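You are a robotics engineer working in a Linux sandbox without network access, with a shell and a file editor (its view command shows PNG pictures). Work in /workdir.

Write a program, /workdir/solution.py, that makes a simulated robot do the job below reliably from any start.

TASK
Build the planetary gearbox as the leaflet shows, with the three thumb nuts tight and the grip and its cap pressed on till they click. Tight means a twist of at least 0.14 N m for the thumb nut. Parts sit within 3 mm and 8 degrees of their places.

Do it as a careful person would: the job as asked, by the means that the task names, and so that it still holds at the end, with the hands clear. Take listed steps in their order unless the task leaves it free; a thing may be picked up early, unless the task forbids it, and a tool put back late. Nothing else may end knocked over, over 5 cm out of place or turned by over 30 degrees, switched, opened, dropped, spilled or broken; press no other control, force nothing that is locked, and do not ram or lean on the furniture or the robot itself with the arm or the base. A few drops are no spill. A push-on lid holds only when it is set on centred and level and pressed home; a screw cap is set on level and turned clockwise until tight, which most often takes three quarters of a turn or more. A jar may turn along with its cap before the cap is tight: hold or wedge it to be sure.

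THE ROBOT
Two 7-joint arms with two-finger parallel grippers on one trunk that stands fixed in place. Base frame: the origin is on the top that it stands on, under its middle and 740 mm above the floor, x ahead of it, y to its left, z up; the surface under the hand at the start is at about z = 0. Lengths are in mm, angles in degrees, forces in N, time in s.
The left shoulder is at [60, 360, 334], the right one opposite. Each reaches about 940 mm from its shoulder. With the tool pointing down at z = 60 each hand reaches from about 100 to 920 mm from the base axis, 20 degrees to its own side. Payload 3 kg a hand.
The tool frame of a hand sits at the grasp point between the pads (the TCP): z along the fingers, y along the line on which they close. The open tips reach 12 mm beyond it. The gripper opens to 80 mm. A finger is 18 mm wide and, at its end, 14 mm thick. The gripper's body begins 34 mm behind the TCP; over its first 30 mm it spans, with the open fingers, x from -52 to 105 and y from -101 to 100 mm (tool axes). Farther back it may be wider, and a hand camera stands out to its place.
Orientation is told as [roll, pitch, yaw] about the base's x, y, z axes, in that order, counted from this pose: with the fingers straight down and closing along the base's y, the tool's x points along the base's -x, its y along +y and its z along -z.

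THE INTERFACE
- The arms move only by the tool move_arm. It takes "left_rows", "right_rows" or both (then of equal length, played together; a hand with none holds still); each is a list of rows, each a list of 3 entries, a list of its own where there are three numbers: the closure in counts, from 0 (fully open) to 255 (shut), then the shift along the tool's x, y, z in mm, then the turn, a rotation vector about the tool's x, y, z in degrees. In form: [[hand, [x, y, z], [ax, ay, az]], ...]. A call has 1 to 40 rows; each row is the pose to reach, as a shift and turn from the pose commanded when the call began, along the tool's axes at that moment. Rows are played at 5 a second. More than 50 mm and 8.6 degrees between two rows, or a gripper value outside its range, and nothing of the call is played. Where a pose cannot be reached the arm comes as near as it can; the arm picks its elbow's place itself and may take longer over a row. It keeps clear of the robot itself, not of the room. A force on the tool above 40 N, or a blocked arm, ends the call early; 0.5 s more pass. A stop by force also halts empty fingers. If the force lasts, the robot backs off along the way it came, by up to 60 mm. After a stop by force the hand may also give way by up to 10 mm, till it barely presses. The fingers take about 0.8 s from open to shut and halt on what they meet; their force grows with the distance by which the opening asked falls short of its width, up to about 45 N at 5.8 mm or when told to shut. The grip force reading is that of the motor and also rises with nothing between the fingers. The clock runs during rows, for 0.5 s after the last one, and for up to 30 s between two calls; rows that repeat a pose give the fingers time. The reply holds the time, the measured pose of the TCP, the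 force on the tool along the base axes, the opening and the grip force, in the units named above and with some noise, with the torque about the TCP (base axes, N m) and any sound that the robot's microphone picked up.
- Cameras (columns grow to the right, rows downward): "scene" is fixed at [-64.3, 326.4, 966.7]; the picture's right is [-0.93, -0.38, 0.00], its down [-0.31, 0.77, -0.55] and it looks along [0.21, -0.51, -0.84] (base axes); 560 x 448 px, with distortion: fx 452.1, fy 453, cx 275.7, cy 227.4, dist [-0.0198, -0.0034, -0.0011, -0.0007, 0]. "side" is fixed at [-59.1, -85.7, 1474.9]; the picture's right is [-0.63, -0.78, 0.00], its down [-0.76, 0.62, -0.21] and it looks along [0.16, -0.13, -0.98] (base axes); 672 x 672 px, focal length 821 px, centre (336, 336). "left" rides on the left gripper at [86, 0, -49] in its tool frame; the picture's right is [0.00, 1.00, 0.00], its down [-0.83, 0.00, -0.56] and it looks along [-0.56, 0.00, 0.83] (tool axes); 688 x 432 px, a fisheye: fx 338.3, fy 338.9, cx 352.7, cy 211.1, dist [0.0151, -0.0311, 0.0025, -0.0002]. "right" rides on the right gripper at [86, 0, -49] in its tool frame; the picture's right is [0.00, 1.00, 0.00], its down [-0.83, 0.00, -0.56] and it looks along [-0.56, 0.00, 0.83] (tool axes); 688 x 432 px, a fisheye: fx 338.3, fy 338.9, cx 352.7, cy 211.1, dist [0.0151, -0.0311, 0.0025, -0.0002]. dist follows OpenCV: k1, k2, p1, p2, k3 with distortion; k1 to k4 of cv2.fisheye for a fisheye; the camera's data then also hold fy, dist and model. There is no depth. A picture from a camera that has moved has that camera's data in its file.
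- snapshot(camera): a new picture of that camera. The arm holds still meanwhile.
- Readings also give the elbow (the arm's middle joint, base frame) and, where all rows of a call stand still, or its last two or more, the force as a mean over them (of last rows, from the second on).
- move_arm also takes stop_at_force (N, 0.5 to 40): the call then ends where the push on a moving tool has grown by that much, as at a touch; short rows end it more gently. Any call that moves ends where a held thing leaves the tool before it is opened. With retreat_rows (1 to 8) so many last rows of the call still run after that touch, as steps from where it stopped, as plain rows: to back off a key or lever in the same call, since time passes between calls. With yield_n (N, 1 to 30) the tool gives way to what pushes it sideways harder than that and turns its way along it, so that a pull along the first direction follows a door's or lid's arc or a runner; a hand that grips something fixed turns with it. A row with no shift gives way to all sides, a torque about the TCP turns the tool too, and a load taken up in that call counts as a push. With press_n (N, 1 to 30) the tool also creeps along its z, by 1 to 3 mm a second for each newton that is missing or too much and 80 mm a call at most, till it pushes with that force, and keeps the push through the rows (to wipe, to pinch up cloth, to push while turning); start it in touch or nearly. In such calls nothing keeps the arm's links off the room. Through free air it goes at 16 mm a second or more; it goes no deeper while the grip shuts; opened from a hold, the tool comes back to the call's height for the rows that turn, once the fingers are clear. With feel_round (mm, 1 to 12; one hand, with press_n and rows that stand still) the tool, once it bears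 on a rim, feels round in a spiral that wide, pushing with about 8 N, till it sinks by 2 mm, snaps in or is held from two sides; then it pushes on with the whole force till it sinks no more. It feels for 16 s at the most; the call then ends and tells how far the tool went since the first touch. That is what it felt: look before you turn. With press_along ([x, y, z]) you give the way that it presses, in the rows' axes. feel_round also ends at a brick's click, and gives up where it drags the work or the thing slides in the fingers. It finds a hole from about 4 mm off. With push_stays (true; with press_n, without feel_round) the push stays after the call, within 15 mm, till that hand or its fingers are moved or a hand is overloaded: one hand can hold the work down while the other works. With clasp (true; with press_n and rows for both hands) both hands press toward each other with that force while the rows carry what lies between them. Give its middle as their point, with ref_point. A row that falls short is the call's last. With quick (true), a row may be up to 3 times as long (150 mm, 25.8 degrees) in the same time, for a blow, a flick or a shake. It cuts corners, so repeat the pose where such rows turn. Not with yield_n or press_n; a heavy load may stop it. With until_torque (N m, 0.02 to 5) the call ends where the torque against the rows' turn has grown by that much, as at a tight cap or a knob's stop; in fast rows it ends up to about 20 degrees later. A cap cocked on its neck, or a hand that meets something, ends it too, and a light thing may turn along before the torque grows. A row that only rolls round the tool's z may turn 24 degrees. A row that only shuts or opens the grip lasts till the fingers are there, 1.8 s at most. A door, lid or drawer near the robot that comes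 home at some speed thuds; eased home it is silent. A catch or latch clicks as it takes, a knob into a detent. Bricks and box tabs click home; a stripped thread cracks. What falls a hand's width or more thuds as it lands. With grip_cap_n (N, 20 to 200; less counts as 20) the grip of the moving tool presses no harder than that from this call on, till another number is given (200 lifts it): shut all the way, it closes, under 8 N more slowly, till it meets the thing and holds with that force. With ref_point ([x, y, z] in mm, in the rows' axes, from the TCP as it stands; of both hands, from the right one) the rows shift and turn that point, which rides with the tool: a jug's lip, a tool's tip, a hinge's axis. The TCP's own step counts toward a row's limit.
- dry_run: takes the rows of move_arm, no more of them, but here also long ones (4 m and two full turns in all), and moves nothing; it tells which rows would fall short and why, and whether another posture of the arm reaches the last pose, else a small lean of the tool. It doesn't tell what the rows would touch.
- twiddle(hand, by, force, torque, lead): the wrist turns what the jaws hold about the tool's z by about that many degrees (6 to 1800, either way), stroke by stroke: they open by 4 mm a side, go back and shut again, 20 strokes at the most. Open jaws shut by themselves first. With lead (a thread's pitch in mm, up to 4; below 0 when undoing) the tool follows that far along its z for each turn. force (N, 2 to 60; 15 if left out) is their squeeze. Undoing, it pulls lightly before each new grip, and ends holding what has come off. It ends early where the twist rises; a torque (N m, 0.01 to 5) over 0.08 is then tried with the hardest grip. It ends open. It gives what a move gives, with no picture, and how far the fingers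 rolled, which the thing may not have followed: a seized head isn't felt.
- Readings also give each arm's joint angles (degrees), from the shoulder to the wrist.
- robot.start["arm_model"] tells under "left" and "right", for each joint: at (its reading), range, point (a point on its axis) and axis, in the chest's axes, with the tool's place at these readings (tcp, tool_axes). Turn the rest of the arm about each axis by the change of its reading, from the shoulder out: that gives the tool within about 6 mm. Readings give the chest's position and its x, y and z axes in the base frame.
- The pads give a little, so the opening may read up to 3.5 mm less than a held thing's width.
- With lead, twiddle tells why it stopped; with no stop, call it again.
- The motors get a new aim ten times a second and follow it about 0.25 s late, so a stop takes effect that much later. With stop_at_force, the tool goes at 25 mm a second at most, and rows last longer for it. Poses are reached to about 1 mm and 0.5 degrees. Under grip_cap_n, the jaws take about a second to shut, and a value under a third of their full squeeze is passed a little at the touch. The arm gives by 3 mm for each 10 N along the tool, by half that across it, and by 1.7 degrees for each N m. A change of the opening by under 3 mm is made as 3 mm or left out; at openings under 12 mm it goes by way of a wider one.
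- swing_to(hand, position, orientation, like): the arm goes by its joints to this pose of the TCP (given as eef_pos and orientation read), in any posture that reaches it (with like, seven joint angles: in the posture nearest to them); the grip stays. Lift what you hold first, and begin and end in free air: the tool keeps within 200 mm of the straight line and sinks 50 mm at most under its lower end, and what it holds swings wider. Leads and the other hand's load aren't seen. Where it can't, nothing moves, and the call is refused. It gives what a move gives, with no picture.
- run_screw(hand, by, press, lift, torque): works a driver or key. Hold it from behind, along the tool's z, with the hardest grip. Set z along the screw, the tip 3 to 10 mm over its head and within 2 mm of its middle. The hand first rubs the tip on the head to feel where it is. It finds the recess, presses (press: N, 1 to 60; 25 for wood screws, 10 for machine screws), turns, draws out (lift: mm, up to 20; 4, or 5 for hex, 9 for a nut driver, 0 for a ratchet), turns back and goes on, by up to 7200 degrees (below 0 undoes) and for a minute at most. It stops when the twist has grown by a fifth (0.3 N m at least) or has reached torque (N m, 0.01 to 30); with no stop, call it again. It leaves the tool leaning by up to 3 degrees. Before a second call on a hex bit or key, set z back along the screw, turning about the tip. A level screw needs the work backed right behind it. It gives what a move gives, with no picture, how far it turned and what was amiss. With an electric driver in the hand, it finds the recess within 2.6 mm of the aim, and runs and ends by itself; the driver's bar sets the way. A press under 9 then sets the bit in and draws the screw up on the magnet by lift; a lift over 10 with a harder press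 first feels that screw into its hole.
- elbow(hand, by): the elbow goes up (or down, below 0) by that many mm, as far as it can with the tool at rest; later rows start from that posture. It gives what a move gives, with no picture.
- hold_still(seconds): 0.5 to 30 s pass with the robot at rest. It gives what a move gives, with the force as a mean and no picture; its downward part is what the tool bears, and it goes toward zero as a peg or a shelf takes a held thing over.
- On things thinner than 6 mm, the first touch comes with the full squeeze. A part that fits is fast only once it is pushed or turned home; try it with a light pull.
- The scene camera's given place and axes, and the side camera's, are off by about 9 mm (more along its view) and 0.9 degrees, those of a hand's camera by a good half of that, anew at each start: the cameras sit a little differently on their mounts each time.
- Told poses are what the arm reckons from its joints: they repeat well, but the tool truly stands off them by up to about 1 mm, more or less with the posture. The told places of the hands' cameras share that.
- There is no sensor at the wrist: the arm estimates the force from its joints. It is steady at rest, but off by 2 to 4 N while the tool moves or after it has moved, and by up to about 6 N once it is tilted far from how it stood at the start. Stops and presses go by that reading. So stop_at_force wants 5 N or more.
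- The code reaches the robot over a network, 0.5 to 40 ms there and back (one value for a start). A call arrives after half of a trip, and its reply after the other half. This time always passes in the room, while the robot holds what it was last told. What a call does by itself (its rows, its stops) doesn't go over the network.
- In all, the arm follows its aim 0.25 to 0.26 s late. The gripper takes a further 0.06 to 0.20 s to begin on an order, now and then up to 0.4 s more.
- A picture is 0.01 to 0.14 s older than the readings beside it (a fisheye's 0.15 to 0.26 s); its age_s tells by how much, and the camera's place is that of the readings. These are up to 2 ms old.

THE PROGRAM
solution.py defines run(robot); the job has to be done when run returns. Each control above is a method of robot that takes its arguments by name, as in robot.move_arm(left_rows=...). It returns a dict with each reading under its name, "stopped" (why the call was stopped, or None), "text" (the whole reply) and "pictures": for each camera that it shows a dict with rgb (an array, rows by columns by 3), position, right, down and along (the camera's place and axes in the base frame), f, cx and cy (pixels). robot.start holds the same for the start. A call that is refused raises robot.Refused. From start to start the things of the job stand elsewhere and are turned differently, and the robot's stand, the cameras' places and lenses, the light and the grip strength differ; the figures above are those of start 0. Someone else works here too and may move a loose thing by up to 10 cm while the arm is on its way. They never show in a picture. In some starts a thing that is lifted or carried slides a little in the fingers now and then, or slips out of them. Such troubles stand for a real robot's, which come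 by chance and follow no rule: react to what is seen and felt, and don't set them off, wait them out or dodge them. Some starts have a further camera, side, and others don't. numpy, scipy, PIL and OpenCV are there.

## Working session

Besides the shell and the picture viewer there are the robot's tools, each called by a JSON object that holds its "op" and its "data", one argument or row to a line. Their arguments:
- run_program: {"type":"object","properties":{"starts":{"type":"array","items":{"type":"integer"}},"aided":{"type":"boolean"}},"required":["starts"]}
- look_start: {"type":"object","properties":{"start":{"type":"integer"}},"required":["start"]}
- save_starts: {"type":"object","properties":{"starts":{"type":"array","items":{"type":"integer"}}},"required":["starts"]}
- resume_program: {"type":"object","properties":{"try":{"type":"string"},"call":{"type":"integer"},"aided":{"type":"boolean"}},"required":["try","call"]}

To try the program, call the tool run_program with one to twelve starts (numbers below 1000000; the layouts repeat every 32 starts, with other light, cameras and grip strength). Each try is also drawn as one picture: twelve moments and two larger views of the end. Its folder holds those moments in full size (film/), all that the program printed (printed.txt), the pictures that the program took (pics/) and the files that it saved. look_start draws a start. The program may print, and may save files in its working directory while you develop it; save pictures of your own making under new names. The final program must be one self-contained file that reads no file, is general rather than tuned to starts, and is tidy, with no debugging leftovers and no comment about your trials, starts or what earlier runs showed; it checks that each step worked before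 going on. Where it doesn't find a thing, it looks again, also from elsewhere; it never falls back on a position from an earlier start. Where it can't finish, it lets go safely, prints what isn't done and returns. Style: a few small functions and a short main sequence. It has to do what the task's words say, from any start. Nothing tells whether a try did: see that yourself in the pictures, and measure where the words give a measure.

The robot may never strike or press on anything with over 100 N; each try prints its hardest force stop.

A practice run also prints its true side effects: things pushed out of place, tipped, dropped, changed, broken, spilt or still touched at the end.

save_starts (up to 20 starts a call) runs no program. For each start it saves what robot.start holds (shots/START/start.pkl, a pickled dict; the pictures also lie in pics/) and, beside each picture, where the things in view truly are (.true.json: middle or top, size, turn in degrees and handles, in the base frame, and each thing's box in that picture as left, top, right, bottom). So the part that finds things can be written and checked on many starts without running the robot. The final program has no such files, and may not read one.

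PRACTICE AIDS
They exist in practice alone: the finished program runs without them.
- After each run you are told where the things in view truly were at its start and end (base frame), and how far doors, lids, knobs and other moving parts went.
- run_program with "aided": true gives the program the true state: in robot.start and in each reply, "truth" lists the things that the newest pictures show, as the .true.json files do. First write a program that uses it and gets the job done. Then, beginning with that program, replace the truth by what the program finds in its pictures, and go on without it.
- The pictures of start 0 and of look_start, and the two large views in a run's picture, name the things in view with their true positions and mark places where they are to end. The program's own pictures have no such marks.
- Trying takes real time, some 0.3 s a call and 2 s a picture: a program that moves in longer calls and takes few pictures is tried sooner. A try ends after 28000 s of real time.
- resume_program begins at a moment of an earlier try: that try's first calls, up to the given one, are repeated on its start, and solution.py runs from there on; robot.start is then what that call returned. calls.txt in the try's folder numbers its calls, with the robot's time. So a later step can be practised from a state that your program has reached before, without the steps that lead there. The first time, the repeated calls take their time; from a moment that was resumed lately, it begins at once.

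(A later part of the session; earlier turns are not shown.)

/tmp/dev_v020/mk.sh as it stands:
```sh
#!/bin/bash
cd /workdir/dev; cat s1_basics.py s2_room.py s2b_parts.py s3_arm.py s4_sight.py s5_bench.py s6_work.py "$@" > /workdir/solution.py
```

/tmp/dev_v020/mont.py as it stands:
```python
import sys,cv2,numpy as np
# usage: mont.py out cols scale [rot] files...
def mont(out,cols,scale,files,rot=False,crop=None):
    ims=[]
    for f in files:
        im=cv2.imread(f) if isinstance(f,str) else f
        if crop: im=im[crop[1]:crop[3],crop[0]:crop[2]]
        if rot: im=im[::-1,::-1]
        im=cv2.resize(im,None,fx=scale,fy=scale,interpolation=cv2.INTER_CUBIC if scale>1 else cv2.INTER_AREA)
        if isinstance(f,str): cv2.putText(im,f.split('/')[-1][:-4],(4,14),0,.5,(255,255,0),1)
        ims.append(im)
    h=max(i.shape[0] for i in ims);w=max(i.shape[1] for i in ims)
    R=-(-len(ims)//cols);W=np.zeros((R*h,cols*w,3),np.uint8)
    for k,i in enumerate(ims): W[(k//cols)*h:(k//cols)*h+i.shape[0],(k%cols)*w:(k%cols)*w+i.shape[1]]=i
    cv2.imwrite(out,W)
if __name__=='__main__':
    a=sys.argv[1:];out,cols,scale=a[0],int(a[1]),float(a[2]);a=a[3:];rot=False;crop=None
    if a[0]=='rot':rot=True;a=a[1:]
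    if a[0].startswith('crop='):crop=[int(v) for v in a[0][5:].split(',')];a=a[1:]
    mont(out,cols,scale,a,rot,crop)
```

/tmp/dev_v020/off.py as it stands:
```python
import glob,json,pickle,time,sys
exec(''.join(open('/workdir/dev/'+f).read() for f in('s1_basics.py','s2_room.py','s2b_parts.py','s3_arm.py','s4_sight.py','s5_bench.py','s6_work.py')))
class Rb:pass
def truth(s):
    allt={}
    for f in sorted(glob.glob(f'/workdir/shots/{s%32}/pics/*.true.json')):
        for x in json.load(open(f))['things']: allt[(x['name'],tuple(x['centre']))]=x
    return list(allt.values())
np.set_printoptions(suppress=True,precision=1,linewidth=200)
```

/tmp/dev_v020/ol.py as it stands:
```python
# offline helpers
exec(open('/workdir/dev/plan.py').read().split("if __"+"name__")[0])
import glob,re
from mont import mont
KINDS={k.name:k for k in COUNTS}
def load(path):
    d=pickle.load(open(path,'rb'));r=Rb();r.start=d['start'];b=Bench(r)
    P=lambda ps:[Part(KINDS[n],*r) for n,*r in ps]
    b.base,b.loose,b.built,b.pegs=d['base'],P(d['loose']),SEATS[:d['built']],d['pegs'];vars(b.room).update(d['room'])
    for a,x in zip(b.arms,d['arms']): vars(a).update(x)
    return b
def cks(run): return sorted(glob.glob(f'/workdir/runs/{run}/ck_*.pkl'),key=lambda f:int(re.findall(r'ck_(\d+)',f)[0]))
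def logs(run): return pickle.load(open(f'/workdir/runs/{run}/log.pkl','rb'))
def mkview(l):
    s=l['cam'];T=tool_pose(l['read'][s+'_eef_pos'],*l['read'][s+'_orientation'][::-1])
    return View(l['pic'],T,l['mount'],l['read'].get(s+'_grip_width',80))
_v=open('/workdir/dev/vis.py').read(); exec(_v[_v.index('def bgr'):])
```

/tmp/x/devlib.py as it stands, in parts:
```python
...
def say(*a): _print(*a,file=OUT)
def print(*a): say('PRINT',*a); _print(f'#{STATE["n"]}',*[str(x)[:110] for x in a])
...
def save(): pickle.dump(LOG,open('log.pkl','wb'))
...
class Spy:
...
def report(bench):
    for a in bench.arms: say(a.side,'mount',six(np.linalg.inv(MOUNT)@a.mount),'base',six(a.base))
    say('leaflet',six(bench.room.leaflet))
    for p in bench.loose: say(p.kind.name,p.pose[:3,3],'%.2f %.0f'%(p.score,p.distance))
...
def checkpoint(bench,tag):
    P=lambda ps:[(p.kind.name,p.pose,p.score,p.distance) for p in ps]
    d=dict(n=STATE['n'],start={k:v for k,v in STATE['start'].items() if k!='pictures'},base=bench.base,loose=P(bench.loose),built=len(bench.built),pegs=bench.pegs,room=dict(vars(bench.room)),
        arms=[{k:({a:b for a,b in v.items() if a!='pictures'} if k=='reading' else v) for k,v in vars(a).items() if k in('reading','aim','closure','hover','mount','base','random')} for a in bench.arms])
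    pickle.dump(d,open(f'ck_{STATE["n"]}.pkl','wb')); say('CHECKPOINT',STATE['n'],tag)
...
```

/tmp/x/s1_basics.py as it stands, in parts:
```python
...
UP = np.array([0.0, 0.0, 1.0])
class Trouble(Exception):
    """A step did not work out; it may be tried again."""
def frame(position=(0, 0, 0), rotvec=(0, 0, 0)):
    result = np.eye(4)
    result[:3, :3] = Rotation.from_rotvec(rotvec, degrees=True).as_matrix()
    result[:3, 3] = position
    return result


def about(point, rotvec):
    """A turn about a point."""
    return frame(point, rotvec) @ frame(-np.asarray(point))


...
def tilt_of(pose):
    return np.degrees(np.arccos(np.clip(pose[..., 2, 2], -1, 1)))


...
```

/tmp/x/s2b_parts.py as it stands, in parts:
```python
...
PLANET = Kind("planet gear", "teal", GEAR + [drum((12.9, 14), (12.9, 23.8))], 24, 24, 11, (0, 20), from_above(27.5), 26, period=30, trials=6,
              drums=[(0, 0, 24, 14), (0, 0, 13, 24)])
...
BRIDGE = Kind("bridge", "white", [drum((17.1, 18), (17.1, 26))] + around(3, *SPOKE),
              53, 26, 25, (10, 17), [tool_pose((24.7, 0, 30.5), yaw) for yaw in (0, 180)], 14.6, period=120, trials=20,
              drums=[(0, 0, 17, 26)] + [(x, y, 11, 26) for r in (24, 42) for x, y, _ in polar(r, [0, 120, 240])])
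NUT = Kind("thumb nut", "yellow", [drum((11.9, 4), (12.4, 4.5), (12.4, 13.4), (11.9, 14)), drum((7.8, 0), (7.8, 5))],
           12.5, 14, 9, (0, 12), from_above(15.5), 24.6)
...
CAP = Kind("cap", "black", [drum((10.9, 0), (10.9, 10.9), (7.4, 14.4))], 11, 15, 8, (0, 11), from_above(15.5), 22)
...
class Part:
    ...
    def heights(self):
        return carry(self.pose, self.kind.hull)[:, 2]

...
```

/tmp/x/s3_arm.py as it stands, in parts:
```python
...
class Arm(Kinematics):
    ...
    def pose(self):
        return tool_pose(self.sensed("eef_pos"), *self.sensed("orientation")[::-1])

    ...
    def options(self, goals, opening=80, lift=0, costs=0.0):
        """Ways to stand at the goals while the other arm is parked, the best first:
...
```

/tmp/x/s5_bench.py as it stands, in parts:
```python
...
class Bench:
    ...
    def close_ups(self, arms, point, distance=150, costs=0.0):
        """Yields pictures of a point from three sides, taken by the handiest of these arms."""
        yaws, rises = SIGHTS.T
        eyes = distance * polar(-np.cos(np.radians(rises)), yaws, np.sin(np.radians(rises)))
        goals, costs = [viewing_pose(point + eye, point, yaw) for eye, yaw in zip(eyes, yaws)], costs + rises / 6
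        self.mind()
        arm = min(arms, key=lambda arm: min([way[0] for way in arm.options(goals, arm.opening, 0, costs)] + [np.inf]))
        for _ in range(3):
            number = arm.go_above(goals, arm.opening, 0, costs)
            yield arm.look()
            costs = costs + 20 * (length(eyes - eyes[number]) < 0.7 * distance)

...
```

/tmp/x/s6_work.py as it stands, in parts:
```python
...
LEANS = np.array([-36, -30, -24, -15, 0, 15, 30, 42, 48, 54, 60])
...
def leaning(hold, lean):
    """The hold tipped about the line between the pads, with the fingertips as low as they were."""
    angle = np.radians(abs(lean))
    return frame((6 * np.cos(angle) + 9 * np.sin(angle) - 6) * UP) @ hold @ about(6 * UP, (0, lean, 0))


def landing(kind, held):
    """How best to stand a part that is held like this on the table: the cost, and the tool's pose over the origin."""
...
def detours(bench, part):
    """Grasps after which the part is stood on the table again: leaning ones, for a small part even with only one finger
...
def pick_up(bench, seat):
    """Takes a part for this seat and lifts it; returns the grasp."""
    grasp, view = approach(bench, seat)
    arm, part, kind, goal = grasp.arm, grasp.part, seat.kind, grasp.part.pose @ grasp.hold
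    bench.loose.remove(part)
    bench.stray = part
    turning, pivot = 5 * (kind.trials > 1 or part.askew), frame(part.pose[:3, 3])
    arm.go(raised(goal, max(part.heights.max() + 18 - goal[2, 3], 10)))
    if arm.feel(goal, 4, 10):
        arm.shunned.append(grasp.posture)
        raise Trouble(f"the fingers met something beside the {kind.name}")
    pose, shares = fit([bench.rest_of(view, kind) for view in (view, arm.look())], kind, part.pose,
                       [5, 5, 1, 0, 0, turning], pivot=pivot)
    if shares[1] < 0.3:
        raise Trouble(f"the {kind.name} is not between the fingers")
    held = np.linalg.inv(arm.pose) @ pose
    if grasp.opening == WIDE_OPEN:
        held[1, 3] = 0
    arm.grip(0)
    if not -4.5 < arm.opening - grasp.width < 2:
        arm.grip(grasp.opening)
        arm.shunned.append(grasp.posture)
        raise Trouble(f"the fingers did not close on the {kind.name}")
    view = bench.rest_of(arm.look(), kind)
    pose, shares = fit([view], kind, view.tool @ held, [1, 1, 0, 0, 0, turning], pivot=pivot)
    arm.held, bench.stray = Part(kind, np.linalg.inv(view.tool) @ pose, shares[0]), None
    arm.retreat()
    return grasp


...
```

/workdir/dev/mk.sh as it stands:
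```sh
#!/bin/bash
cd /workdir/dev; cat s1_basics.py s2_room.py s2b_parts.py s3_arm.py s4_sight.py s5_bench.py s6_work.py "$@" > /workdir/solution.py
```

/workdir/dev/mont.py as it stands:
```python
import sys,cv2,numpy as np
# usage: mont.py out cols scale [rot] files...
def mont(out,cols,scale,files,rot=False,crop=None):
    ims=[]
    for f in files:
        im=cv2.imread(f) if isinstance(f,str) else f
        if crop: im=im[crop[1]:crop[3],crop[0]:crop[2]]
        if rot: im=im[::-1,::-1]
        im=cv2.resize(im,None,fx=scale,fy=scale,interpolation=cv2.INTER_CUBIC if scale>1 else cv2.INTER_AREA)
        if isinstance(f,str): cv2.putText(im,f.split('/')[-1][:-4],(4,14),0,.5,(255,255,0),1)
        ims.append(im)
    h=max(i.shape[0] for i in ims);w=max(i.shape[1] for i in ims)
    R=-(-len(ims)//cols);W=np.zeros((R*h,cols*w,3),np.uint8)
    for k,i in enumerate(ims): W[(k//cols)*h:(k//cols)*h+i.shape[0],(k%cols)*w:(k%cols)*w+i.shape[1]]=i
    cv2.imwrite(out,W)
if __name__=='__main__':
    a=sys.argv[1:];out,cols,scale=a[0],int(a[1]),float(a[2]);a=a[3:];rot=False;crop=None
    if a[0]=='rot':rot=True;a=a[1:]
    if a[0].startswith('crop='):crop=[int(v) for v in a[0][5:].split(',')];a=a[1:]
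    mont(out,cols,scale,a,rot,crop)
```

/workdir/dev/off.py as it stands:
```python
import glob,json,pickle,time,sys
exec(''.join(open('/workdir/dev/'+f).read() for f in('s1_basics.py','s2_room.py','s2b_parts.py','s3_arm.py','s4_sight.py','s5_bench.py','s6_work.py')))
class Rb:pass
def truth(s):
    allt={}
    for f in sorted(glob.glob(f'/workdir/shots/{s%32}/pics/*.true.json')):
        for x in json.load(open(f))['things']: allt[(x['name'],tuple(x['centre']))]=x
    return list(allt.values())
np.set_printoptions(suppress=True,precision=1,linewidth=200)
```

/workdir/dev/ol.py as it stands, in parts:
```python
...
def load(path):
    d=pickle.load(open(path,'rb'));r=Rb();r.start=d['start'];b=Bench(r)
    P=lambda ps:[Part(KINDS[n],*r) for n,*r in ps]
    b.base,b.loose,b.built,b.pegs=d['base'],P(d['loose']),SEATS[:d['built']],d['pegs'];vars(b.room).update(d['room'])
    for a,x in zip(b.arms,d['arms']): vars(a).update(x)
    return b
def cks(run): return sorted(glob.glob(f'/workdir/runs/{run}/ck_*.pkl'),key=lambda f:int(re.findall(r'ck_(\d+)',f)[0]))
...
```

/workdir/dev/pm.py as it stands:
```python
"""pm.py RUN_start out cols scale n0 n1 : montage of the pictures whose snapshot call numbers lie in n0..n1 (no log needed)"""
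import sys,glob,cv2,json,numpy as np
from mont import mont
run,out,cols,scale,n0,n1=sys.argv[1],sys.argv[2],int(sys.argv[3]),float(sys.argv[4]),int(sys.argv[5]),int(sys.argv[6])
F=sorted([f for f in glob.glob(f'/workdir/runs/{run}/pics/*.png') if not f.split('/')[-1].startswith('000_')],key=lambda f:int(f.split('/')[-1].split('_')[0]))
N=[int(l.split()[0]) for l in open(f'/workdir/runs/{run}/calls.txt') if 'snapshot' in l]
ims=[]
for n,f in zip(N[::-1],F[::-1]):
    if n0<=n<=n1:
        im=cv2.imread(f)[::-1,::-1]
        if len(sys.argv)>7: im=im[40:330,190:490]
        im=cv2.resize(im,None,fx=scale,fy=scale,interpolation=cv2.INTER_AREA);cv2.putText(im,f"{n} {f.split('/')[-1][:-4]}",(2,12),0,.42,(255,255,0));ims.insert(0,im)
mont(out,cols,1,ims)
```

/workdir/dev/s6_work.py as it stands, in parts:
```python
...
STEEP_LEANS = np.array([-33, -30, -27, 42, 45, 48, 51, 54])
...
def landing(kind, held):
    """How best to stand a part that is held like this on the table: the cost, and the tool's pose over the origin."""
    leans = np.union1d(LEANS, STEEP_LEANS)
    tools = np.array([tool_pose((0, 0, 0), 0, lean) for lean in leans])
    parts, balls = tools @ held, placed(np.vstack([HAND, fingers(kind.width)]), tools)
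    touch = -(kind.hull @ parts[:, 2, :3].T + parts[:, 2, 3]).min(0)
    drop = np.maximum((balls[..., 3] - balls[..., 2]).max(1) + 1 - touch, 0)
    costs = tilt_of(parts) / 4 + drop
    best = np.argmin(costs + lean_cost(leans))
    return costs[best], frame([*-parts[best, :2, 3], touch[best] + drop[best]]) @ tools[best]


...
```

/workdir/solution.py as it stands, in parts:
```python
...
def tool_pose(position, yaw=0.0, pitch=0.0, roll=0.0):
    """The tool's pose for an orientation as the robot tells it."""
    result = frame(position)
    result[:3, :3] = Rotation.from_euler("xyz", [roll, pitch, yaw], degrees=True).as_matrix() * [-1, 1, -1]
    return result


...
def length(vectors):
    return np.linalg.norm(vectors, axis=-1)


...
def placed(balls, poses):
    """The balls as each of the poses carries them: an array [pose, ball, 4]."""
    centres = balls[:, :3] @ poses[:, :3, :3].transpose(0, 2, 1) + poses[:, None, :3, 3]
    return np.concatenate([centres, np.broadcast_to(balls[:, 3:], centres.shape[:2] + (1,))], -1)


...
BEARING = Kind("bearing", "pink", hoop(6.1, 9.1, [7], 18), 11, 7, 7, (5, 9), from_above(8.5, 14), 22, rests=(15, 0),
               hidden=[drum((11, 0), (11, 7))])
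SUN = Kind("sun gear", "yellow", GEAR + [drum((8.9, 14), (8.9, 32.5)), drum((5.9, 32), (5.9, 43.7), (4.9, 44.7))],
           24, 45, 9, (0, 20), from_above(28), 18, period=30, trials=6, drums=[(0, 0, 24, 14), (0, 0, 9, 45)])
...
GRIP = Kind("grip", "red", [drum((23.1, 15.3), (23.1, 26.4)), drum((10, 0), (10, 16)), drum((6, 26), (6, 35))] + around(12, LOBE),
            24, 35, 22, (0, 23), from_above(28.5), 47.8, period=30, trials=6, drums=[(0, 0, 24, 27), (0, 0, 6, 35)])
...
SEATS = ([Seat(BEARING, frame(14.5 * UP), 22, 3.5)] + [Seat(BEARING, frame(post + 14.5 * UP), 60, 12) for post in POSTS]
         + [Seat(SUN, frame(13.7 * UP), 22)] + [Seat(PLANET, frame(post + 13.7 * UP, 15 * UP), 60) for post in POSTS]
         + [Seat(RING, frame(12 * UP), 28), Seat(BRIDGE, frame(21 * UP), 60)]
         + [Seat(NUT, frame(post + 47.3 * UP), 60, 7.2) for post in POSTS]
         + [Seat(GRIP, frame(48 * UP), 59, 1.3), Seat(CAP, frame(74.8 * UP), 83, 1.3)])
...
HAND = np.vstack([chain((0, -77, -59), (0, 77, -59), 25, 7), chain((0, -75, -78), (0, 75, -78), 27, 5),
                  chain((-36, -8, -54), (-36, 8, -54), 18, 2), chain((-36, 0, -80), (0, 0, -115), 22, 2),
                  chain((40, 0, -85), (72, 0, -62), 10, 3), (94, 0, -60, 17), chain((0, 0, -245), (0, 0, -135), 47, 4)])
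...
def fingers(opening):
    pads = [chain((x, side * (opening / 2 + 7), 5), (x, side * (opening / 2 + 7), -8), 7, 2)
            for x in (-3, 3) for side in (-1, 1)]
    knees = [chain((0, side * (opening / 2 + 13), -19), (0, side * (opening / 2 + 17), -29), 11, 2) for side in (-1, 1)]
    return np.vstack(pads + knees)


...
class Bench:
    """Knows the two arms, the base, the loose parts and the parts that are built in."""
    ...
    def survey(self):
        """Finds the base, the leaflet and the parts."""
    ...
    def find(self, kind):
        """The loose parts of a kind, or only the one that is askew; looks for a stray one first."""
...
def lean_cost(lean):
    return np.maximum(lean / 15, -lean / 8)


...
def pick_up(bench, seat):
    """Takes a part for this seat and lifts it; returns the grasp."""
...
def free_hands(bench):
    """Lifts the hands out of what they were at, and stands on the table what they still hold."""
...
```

View /tmp/a.png

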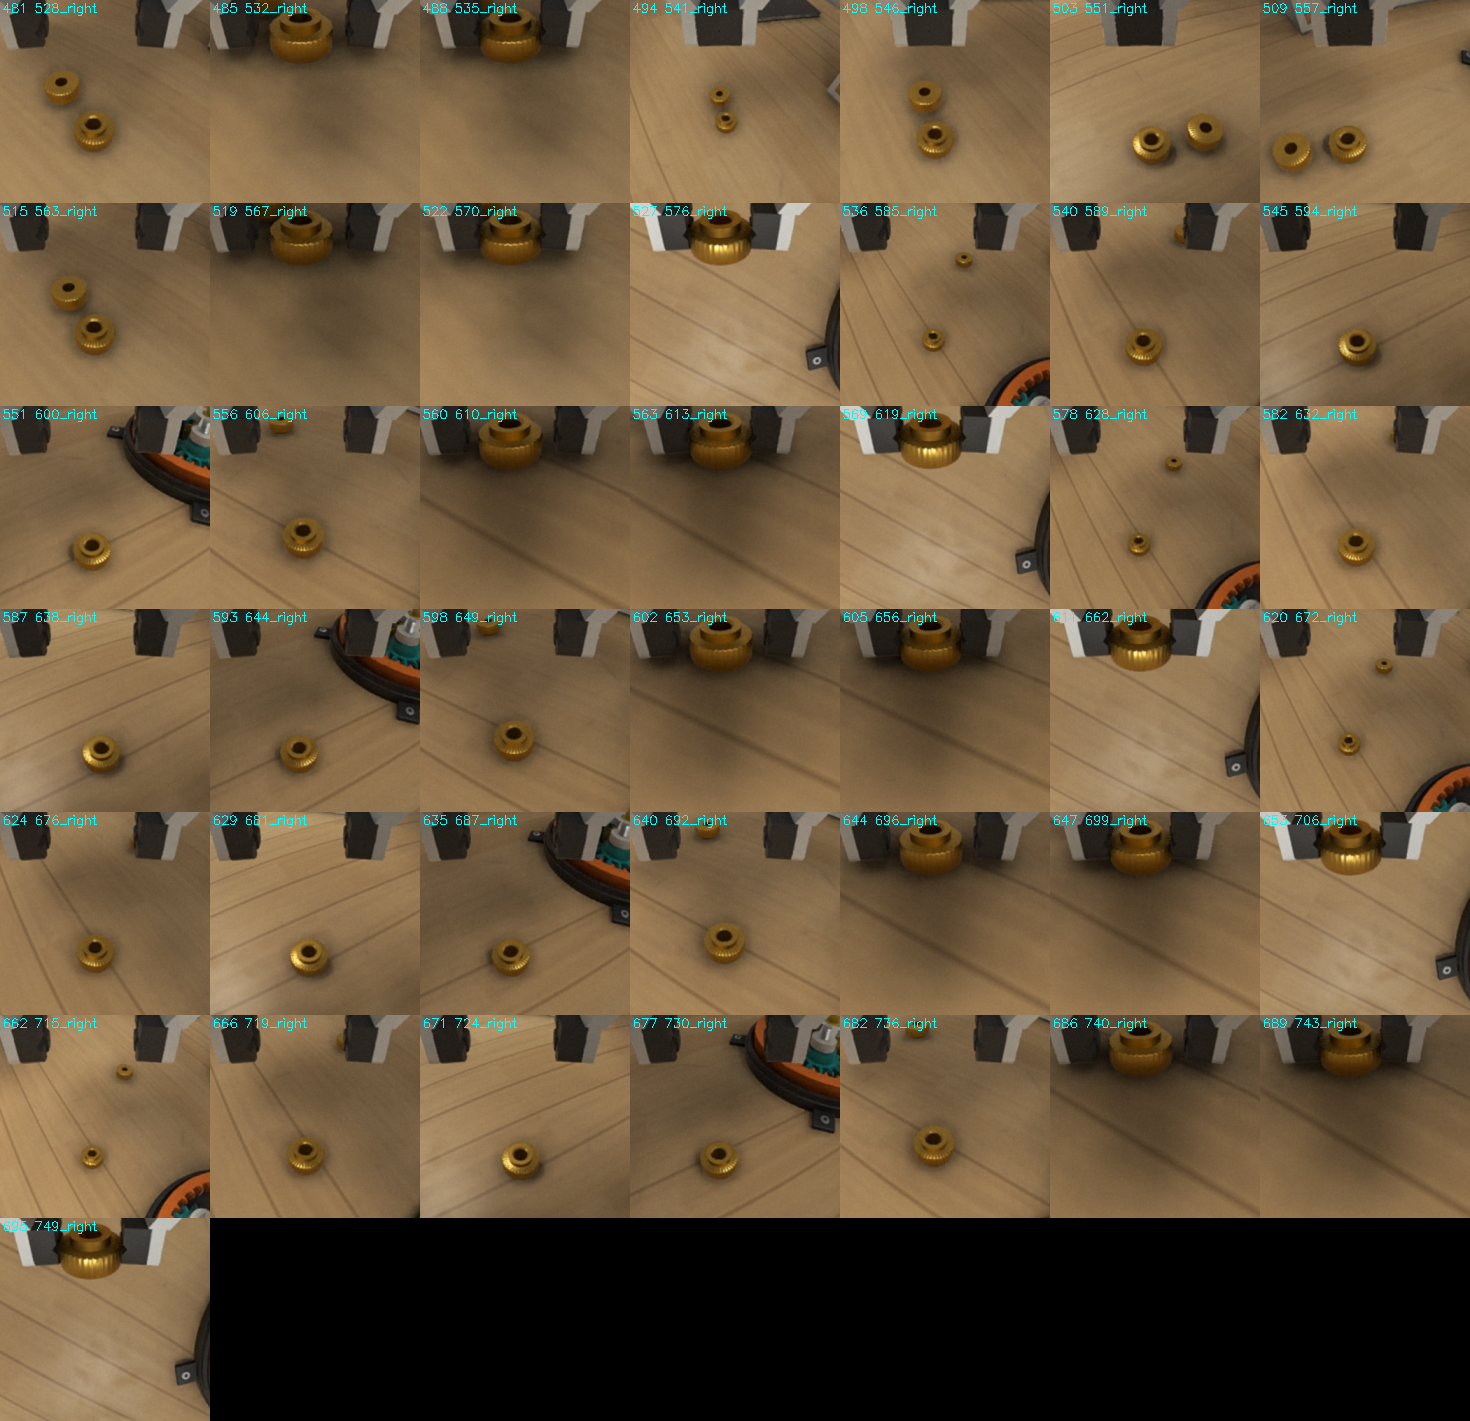

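```bash
cd /workdir/dev; python3 pm.py 031_start216 /tmp/a.png 9 0.5 520 720 crop; python3 pm.py 031_start208 /tmp/b.png 3 0.75 760 800; tail -42 /workdir/runs/031_start208/calls.txt | awk '{printf "%s:%s ", $1,$4}'
```

```text
751:swing_to 752:dry_run 753:hold_still 754:snapshot 755:move_arm 756:move_arm 757:move_arm 758:move_arm 759:move_arm 760:swing_to 761:swing_to 762:dry_run 763:hold_still 764:snapshot 765:dry_run 766:move_arm 767:move_arm 768:hold_still 769:snapshot 770:move_arm 771:dry_run 772:move_arm 773:dry_run 774:move_arm 775:dry_run 776:hold_still 777:snapshot 778:swing_to 779:swing_to 780:swing_to 781:dry_run 782:hold_still 783:snapshot 784:swing_to 785:dry_run 786:hold_still 787:snapshot 788:swing_to 789:dry_run 790:hold_still 791:snapshot 792:swing_to 
```

View /tmp/a.png

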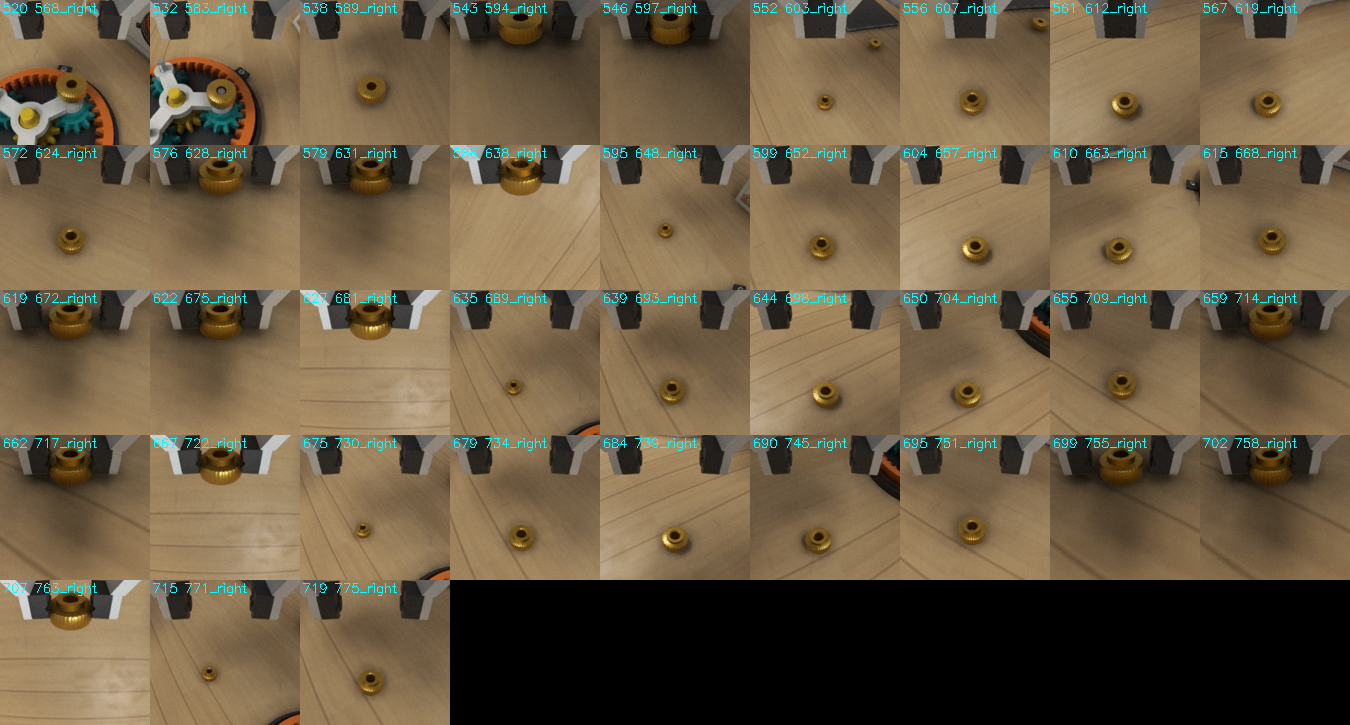

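View /tmp/b.png

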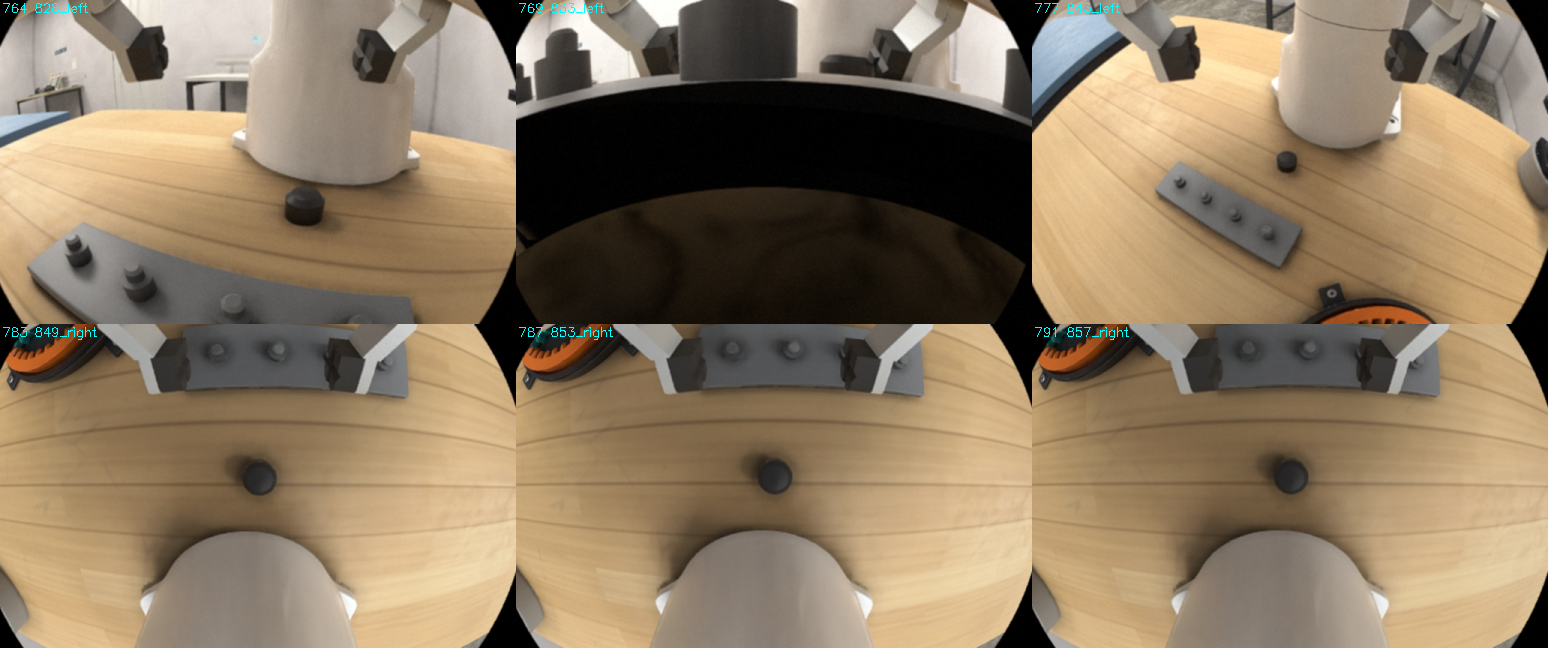

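```bash
cd /workdir/dev; grep -h "EXAMINE\|PRINT" ../runs/030*/out.txt | grep -v built | cut -c1-190; sed -n 1,14p plan.py; cat > t40.py <<'E'
exec(open('/workdir/dev/ol.py').read())
b=load(cks('030_start193')[0])
for kind,z in ((NUT,14),(PLANET,24),(CAP,14.4),(BRIDGE,26)):
  for tilt in (180,90):
    p=Part(kind,frame((330,250,0),(tilt,0,0)),askew=True);p.pose[2,3]-=p.heights.min()
    b.loose=[p]
    for g in detours(b,p):
        T=p.pose@g.hold;c,tool=landing(kind,np.linalg.inv(g.hold));Q=tool@np.linalg.inv(g.hold)
        print(kind.name,tilt,g.arm.side,'cost %.1f open %d lean %.0f z %.1f -> tool lean %.0f tilt %.0f drop %.1f'%(g.cost,g.opening,np.degrees(np.arcsin(T[2,0])),T[2,3],np.degrees(np.arcsin(tool[2,0])),tilt_of(Q),Part(kind,Q).heights.min()))
E
python3 t40.py
```

```text
PRINT Trying again, since stopped (left hand): the held thing left the tool; the commanded pose is now the measured one.
EXAMINE bearing [348.08 -39.34  15.31] tilt 5 score 0.92 low 10.8 TRUE [('skate bearing', [347.0, -39.0, 16.0], 0)]
EXAMINE bearing [370.23 171.45   3.5 ] tilt 0 score 0.86 low 0.0 TRUE [('skate bearing', [371.0, 172.0, 4.0], 0)]
PRINT Trying again, since the thumb nut is not between the fingers.
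EXAMINE thumb nut [-38.12 197.21   7.  ] tilt 0 score 1.00 low 0.0 TRUE [('thumb nut', [-39.0, 197.0, 7.0], 0)]
PRINT Trying again, since stopped (left hand): the arm was blocked (arm near the robot's body); the commanded pose is now the measured one.
PRINT Trying again, since stopped (left hand): the arm was blocked (arm near the robot's body); the commanded pose is now the measured one.
PRINT Trying again, since stopped (left hand): the arm was blocked (arm near the robot's body); the commanded pose is now the measured one.
EXAMINE thumb nut [321.32 194.86   7.  ] tilt 0 score 1.00 low 0.0 TRUE [('thumb nut', [322.0, 195.0, 7.0], 0)]
EXAMINE thumb nut [298.1  -91.57   7.  ] tilt 0 score 0.98 low 0.0 TRUE [('thumb nut', [298.0, -92.0, 7.0], 0)]
EXAMINE thumb nut [299.05 -92.1    7.  ] tilt 0 score 1.00 low 0.0 TRUE [('thumb nut', [299.0, -93.0, 7.0], 0)]
EXAMINE sun gear [456.17 365.71  27.9 ] tilt 23 score 0.95 low -0.9 TRUE [('sun gear', [456.0, 366.0, 29.0], 22)]
EXAMINE sun gear [249.8  123.39  22.5 ] tilt 0 score 0.94 low 0.0 TRUE [('sun gear', [250.0, 123.0, 23.0], 0)]
EXAMINE thumb nut [395.01 484.06   7.  ] tilt 0 score 0.99 low 0.0 TRUE [('thumb nut', [395.0, 484.0, 7.0], 0)]
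EXAMINE bearing [ 297.45 -187.81    3.5 ] tilt 0 score 0.99 low 0.0 TRUE [('skate bearing', [297.0, -188.0, 4.0], 0)]
EXAMINE bridge [441.22 483.8   13.  ] tilt 0 score 0.96 low 0.0 TRUE [('three-armed bridge', [432.0, 489.0, 13.0], 0)]
EXAMINE thumb nut [321.62 196.53   7.  ] tilt 0 score 1.00 low 0.0 TRUE [('thumb nut', [322.0, 196.0, 7.0], 0)]
EXAMINE planet gear [ 323.37 -187.91   12.  ] tilt 0 score 0.98 low 0.0 TRUE [('planet gear', [323.0, -188.0, 12.0], 0)]
PRINT Trying again, since the ring gear is not between the fingers.
EXAMINE ring gear [155.45 216.7    7.5 ] tilt 0 score 0.79 low 0.0 TRUE [('ring gear', [156.0, 217.0, 8.0], 0)]
PRINT Trying again, since the ring gear has tipped in the fingers.
EXAMINE ring gear [ 322.47 -188.34    7.5 ] tilt 0 score 0.93 low 0.0 TRUE [('ring gear', [322.0, -188.0, 8.0], 0)]
EXAMINE thumb nut [322.25 195.25   7.  ] tilt 0 score 0.99 low 0.0 TRUE [('thumb nut', [322.0, 195.0, 7.0], 0)]
EXAMINE planet gear [177.57 -92.24  12.  ] tilt 0 score 0.98 low 0.0 TRUE [('planet gear', [178.0, -92.0, 12.0], 0)]
EXAMINE thumb nut [297.95 100.18   7.  ] tilt 0 score 1.00 low 0.0 TRUE [('thumb nut', [298.0, 100.0, 7.0], 0)]
EXAMINE planet gear [250.29 -91.12  12.  ] tilt 0 score 0.96 low 0.0 TRUE [('planet gear', [251.0, -91.0, 12.0], 0)]
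EXAMINE thumb nut [274.16 196.11   7.  ] tilt 0 score 1.00 low 0.0 TRUE [('thumb nut', [274.0, 196.0, 7.0], 0)]
PRINT Trying again, since stopped in row 5 (left hand): the held thing left the tool; the commanded pose is now the measured one.
EXAMINE bearing [ 185.44 -165.42   18.5 ] tilt 0 score 0.92 low 15.0 TRUE [('skate bearing', [186.0, -166.0, 19.0], 0), ('skate bearing', [183.0, -203.0, 19.0], 0), ('bearing holder', [187.0
EXAMINE planet gear [ 321.21 -139.32   12.  ] tilt 0 score 0.95 low 0.0 TRUE [('planet gear', [322.0, -140.0, 12.0], 0)]
PRINT Trying again, since stopped in row 6 (right hand): the held thing left the tool; the commanded pose is now the measured one.
EXAMINE bridge [450.96 255.77  13.  ] tilt 0 score 0.91 low 0.0 TRUE [('three-armed bridge', [460.0, 262.0, 13.0], 0)]
EXAMINE thumb nut [418.16 363.76   7.  ] tilt 0 score 0.99 low 0.0 TRUE [('thumb nut', [419.0, 364.0, 7.0], 0)]
EXAMINE cap [ 321.75 -186.8     7.5 ] tilt 0 score 1.00 low 0.0 TRUE [('centre cap', [322.0, -187.0, 8.0], 0)]
import sys
exec(open('/workdir/dev/off.py').read())
sys.path.insert(0,'/workdir/dev')
NAMES={'skate bearing':BEARING,'sun gear':SUN,'planet gear':PLANET,'ring gear':RING,'three-armed bridge':BRIDGE,'thumb nut':NUT,'hand grip':GRIP,'centre cap':CAP}
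LAY=pickle.load(open('/workdir/dev/layouts.pkl','rb'));LAY[23]=(340,0)
def world(s):
    r=Rb();r.start=pickle.load(open(f'/workdir/shots/{s}/start.pkl','rb'));b=Bench(r)
    b.base=frame((*LAY[s],0));b.room.wall=LAY[s][1]+850
    for A in b.arms: A.reading=dict(A.reading);A.reading[A.side+'_joint angles']=PARKED;A.base=b.base
    b.room.leaflet,b.room.leaflet_reach=frame((LAY[s][0]+190,LAY[s][1],0)),225
    for t in truth(s):
        if 'leaf' in t['name']: b.room.leaflet=frame((*t['centre'][:2],0),(t['yaw']+90)*UP)@frame((-96,0,0))
        if t['name'] in NAMES:
            k=NAMES[t['name']];p=frame((*t['centre'][:2],k.rests[0]),t['yaw']*UP)
thumb nut 180 right cost 32.6 open 37 lean 0 z 15.5 -> tool lean 54 tilt 126 drop 0.0
thumb nut 180 left cost 36.4 open 37 lean -15 z 13.2 -> tool lean 54 tilt 111 drop 0.0
thumb nut 180 right cost 34.6 open 80 lean 0 z 15.5 -> tool lean 54 tilt 126 drop 0.0
thumb nut 180 left cost 35.6 open 80 lean 0 z 15.5 -> tool lean 54 tilt 126 drop 0.0
thumb nut 90 right cost 6.6 open 37 lean -30 z 16.6 -> tool lean 54 tilt 6 drop 0.0
thumb nut 90 left cost 6.4 open 37 lean 48 z 15.4 -> tool lean -33 tilt 9 drop -0.0
thumb nut 90 right cost 8.6 open 80 lean -30 z 16.6 -> tool lean 54 tilt 6 drop 0.0
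thumb nut 90 left cost 8.3 open 80 lean 48 z 15.4 -> tool lean -33 tilt 9 drop -0.0
planet gear 180 right cost 29.3 open 60 lean -15 z 15.5 -> tool lean 60 tilt 105 drop 0.0
planet gear 180 left cost 30.3 open 60 lean -15 z 15.5 -> tool lean 60 tilt 105 drop 0.0
planet gear 90 right cost 6.4 open 60 lean -36 z 27.7 -> tool lean 54 tilt 0 drop -0.0
planet gear 90 left cost 4.9 open 60 lean 60 z 25.8 -> tool lean -30 tilt 0 drop -0.0
cap 180 right cost 33.1 open 34 lean 0 z 15.5 -> tool lean 54 tilt 126 drop 0.5
cap 180 left cost 37.2 open 34 lean -15 z 13.2 -> tool lean 51 tilt 114 drop 0.0
cap 180 right cost 35.1 open 80 lean 0 z 15.5 -> tool lean 54 tilt 126 drop 0.5
cap 180 left cost 36.1 open 80 lean 0 z 15.5 -> tool lean 54 tilt 126 drop 0.5
cap 90 right cost 7.2 open 34 lean -30 z 15.1 -> tool lean 54 tilt 6 drop 0.2
cap 90 left cost 8.5 open 34 lean 48 z 13.9 -> tool lean -33 tilt 9 drop 0.0
cap 90 right cost 9.2 open 80 lean -30 z 15.1 -> tool lean 54 tilt 6 drop 0.2
cap 90 left cost 10.5 open 80 lean 48 z 13.9 -> tool lean -33 tilt 9 drop 0.0
bridge 180 right cost 31.1 open 26 lean 0 z 15.5 -> tool lean 60 tilt 120 drop 0.0
bridge 180 left cost 32.0 open 26 lean 0 z 15.5 -> tool lean 60 tilt 120 drop -0.0
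bridge 90 right cost 5.1 open 26 lean -30 z 30.3 -> tool lean 60 tilt 0 drop -0.0
bridge 90 left cost 4.4 open 26 lean 54 z 71.4 -> tool lean -36 tilt 0 drop -0.0
```

```bash
cd /workdir/dev; python3 - <<'E'
import re
def sub(f,a,b):
    s=open(f).read(); assert s.count(a)==1,(f,a,s.count(a)); open(f,'w').write(s.replace(a,b))
sub('s6_work.py',"""    return frame((6 * np.cos(angle) + 9 * np.sin(angle) - 6) * UP) @ hold @ about(6 * UP, (0, lean, 0))""",
"""    return hold @ frame((6 - 6 * np.cos(angle) - 9 * np.sin(angle)) * UP) @ about(6 * UP, (0, lean, 0))""")
sub('s6_work.py',"""    leans = np.union1d(LEANS, STEEP_LEANS)
""","""    leans = np.arange(-48, 70, 3)
""")
sub('s6_work.py',"""    if shares[1] < 0.3:
        raise Trouble(f"the {kind.name} is not between the fingers")
    held = np.linalg.inv(arm.pose) @ pose
""","""    if shares[1] < 0.3 and (arm.pose @ arm.mount)[2, 3] > 30:  # from lower down, other things may hide it
        raise Trouble(f"the {kind.name} is not between the fingers")
    held = np.linalg.inv(arm.pose) @ (pose if shares[1] >= 0.3 else part.pose)
""")
sub('s5_bench.py',"""        \"\"\"Yields pictures of a point from three sides, taken by the handiest of these arms.\"\"\"
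""","""        \"\"\"Yields pictures of a point from three sides, taken by the handiest of these arms.\"\"\"
        def effort(arm):
            least = {number: cost for cost, number, _ in arm.options(goals, arm.opening, 0, costs)[::-1]}
            return sum(sorted([*least.values(), 99, 99, 99])[:3])

""")
sub('s5_bench.py',"""        arm = min(arms, key=lambda arm: min([way[0] for way in arm.options(goals, arm.opening, 0, costs)] + [np.inf]))
""","""        arm = min(arms, key=effort)
""")
E
cat off.py | head -8; sed -i 's/for kind,z in (.*/for kind in (NUT,PLANET,CAP,BRIDGE,GRIP,SUN,BEARING):/; s/for tilt in (180,90)/for tilt in (180,130,90)/; s/for g in detours(b,p):/for g in sorted(detours(b,p),key=lambda g:g.cost)[:1]:/' t40.py; python3 t40.py; cat e14.py
```

```text
import glob,json,pickle,time,sys
exec(''.join(open('/workdir/dev/'+f).read() for f in('s1_basics.py','s2_room.py','s2b_parts.py','s3_arm.py','s4_sight.py','s5_bench.py','s6_work.py')))
class Rb:pass
def truth(s):
    allt={}
    for f in sorted(glob.glob(f'/workdir/shots/{s%32}/pics/*.true.json')):
        for x in json.load(open(f))['things']: allt[(x['name'],tuple(x['centre']))]=x
    return list(allt.values())
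thumb nut 180 left cost 28.1 open 37 lean 54 z 17.8 -> tool lean -30 tilt 96 drop -0.0
thumb nut 130 left cost 16.0 open 37 lean 54 z 19.7 -> tool lean -30 tilt 46 drop -0.0
thumb nut 90 left cost 6.0 open 37 lean 54 z 19.7 -> tool lean -30 tilt 6 drop -0.0
planet gear 180 left cost 26.4 open 60 lean 54 z 20.1 -> tool lean -36 tilt 90 drop 0.0
planet gear 130 left cost 13.4 open 60 lean 60 z 25.4 -> tool lean -36 tilt 34 drop -0.0
planet gear 90 left cost 4.9 open 60 lean 60 z 30.6 -> tool lean -30 tilt 0 drop -0.0
cap 180 left cost 28.1 open 34 lean 54 z 17.8 -> tool lean -30 tilt 96 drop -0.0
cap 130 left cost 15.8 open 34 lean 54 z 17.8 -> tool lean -33 tilt 43 drop 0.3
cap 90 left cost 6.0 open 34 lean 54 z 18.2 -> tool lean -30 tilt 6 drop 0.0
bridge 180 left cost 24.5 open 26 lean 48 z 18.2 -> tool lean -48 tilt 84 drop 0.0
bridge 130 left cost 12.2 open 26 lean 60 z 60.2 -> tool lean -48 tilt 28 drop -0.0
bridge 90 left cost 4.4 open 26 lean 54 z 76.2 -> tool lean -36 tilt 0 drop -0.0
grip 180 left cost 26.4 open 60 lean 54 z 20.3 -> tool lean -36 tilt 90 drop 0.0
grip 130 left cost 13.4 open 60 lean 60 z 27.9 -> tool lean -36 tilt 34 drop 0.0
grip 90 left cost 4.4 open 60 lean 54 z 31.2 -> tool lean -36 tilt 0 drop 0.0
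sun gear 180 left cost 25.3 open 60 lean 60 z 42.5 -> tool lean -36 tilt 84 drop 0.0
sun gear 130 left cost 14.1 open 60 lean 60 z 33.6 -> tool lean -33 tilt 37 drop 0.0
sun gear 90 left cost 4.9 open 60 lean 60 z 30.6 -> tool lean -30 tilt 0 drop 0.0
bearing 180 left cost 28.1 open 34 lean 54 z 17.8 -> tool lean -30 tilt 96 drop 0.0
bearing 130 left cost 16.2 open 34 lean 54 z 17.8 -> tool lean -30 tilt 46 drop 0.0
bearing 90 left cost 6.1 open 34 lean 54 z 18.3 -> tool lean -30 tilt 6 drop 0.1

def drop(bench,kind,pitch,z):
    seat=[s for s in SEATS if s.kind is kind][0]
    arm=pick_up(bench,seat).arm
    bench.mind();places=table_grid((330,0),200,500)[::12,::12].reshape(-1,3);places=places[length(places[:,:2]-arm.shoulder[:2])<650]
    costs=-np.minimum(room_at(bench,places,kind),110)/8+length(places-arm.pose[:3,3])/200
    goals,costs=zip(*[(tool_pose(places[k]+(z+kind.radius*(pitch>0)-10)*UP,yaw,pitch),costs[k]) for k in np.argsort(costs)[:15] for yaw in range(0,360,30)])
    arm.go_above(goals,50,0,costs)
    bench.stray=Part(kind,arm.pose@arm.held.pose);arm.held=None;arm.grip(min(arm.opening+14,80));arm.call('hold_still',seconds=2)
    return seat
def run(robot):
    bench=Bench(Spy(robot));bench.survey();report(bench)
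    y=round(bench.base[1,3]/100);pitch,z={0:(90,85)}.get(y,(0,170) if y<0 else (55,55))
    for kind in (NUT,CAP,GRIP,PLANET,BEARING,SUN,BRIDGE,RING):
        try:
            checkpoint(bench,'drop '+kind.name);seat=drop(bench,kind,pitch,z);checkpoint(bench,'dropped');hist=[]
            for attempt in range(6):
                try:
                    free_hands(bench);known=list(bench.loose);parts=bench.find(kind);new=[p for p in parts if p not in known]
                    hist.append('%.0f'%tilt_of(new[0].pose)+'a'*new[0].askew if new else 'none')
                    if not parts[0].askew: break
                    pick_up(bench,seat)
                except Trouble as t: say('TROUBLE',t);hist.append(str(t)[:40])
            print(kind.name,hist)
            for p in bench.loose: p.askew=p.askew
        except Trouble as t: print(kind.name,'failed',t);free_hands(bench);bench.stray=None
        except Exception: print('CRASH');say(traceback.format_exc());break
        finally: save()
```

```bash
cd /workdir/dev; cat > e22.py <<'E'

_landing=landing;SCRAMBLE=[False]
def landing(kind,held):
    if not SCRAMBLE[0]: return _landing(kind,held)
    leans = np.arange(-48, 70, 3)
    tools = np.array([tool_pose((0, 0, 0), 0, lean) for lean in leans])
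    parts, balls = tools @ held, placed(np.vstack([HAND, fingers(kind.width)]), tools)
    touch = -(kind.hull @ parts[:, 2, :3].T + parts[:, 2, 3]).min(0)
    drop = np.maximum((balls[..., 3] - balls[..., 2]).max(1) + 1 - touch, 0)
    costs = (180-tilt_of(parts)) / 4 + drop
    best = np.argmin(costs + lean_cost(leans))
    return costs[best], frame([*-parts[best, :2, 3], touch[best] + drop[best]]) @ tools[best]
LIMIT=2600
def run(robot):
    bench=Bench(Spy(robot));bench.survey();report(bench)
    for kind in (NUT,CAP,PLANET,GRIP,SUN,BRIDGE,BEARING):
        seat=[s for s in SEATS if s.kind is kind][0];hist=[]
        for a in bench.arms: a.shunned=[]
        try:
            checkpoint(bench,'tumble '+kind.name)
            if kind is BEARING:
                pick_up(bench,seat);free_hands(bench)
            SCRAMBLE[0]=True;steps=0
            for attempt in range(10):
                try:
                    free_hands(bench);known=list(bench.loose);parts=bench.find(kind);new=[p for p in parts if p not in known]
                    if attempt: hist.append('%.0f'%tilt_of(new[0].pose)+'a'*new[0].askew if new else 'none')
                    if SCRAMBLE[0] and (steps>=2-(kind is BEARING) or new and tilt_of(new[0].pose)>160): SCRAMBLE[0]=False;hist.append('|')
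                    if SCRAMBLE[0]:
                        (new or sorted(parts,key=lambda p:length(p.place-(330,0))))[0].askew=True
                    elif not parts[0].askew: break
                    pick_up(bench,seat);steps+=1
                except Trouble as t: say('TROUBLE',t);hist.append(str(t)[:50])
            print(kind.name,*hist)
        except Trouble as t: print(kind.name,'failed',t);free_hands(bench);bench.stray=None
        except Exception: print('CRASH');say(traceback.format_exc());break
        finally: save();SCRAMBLE[0]=False
E
./mk.sh devlib.py e22.py; python3 -c "exec(open('/workdir/solution.py').read())"; rm -f out.txt
```

```text
(no output)
```

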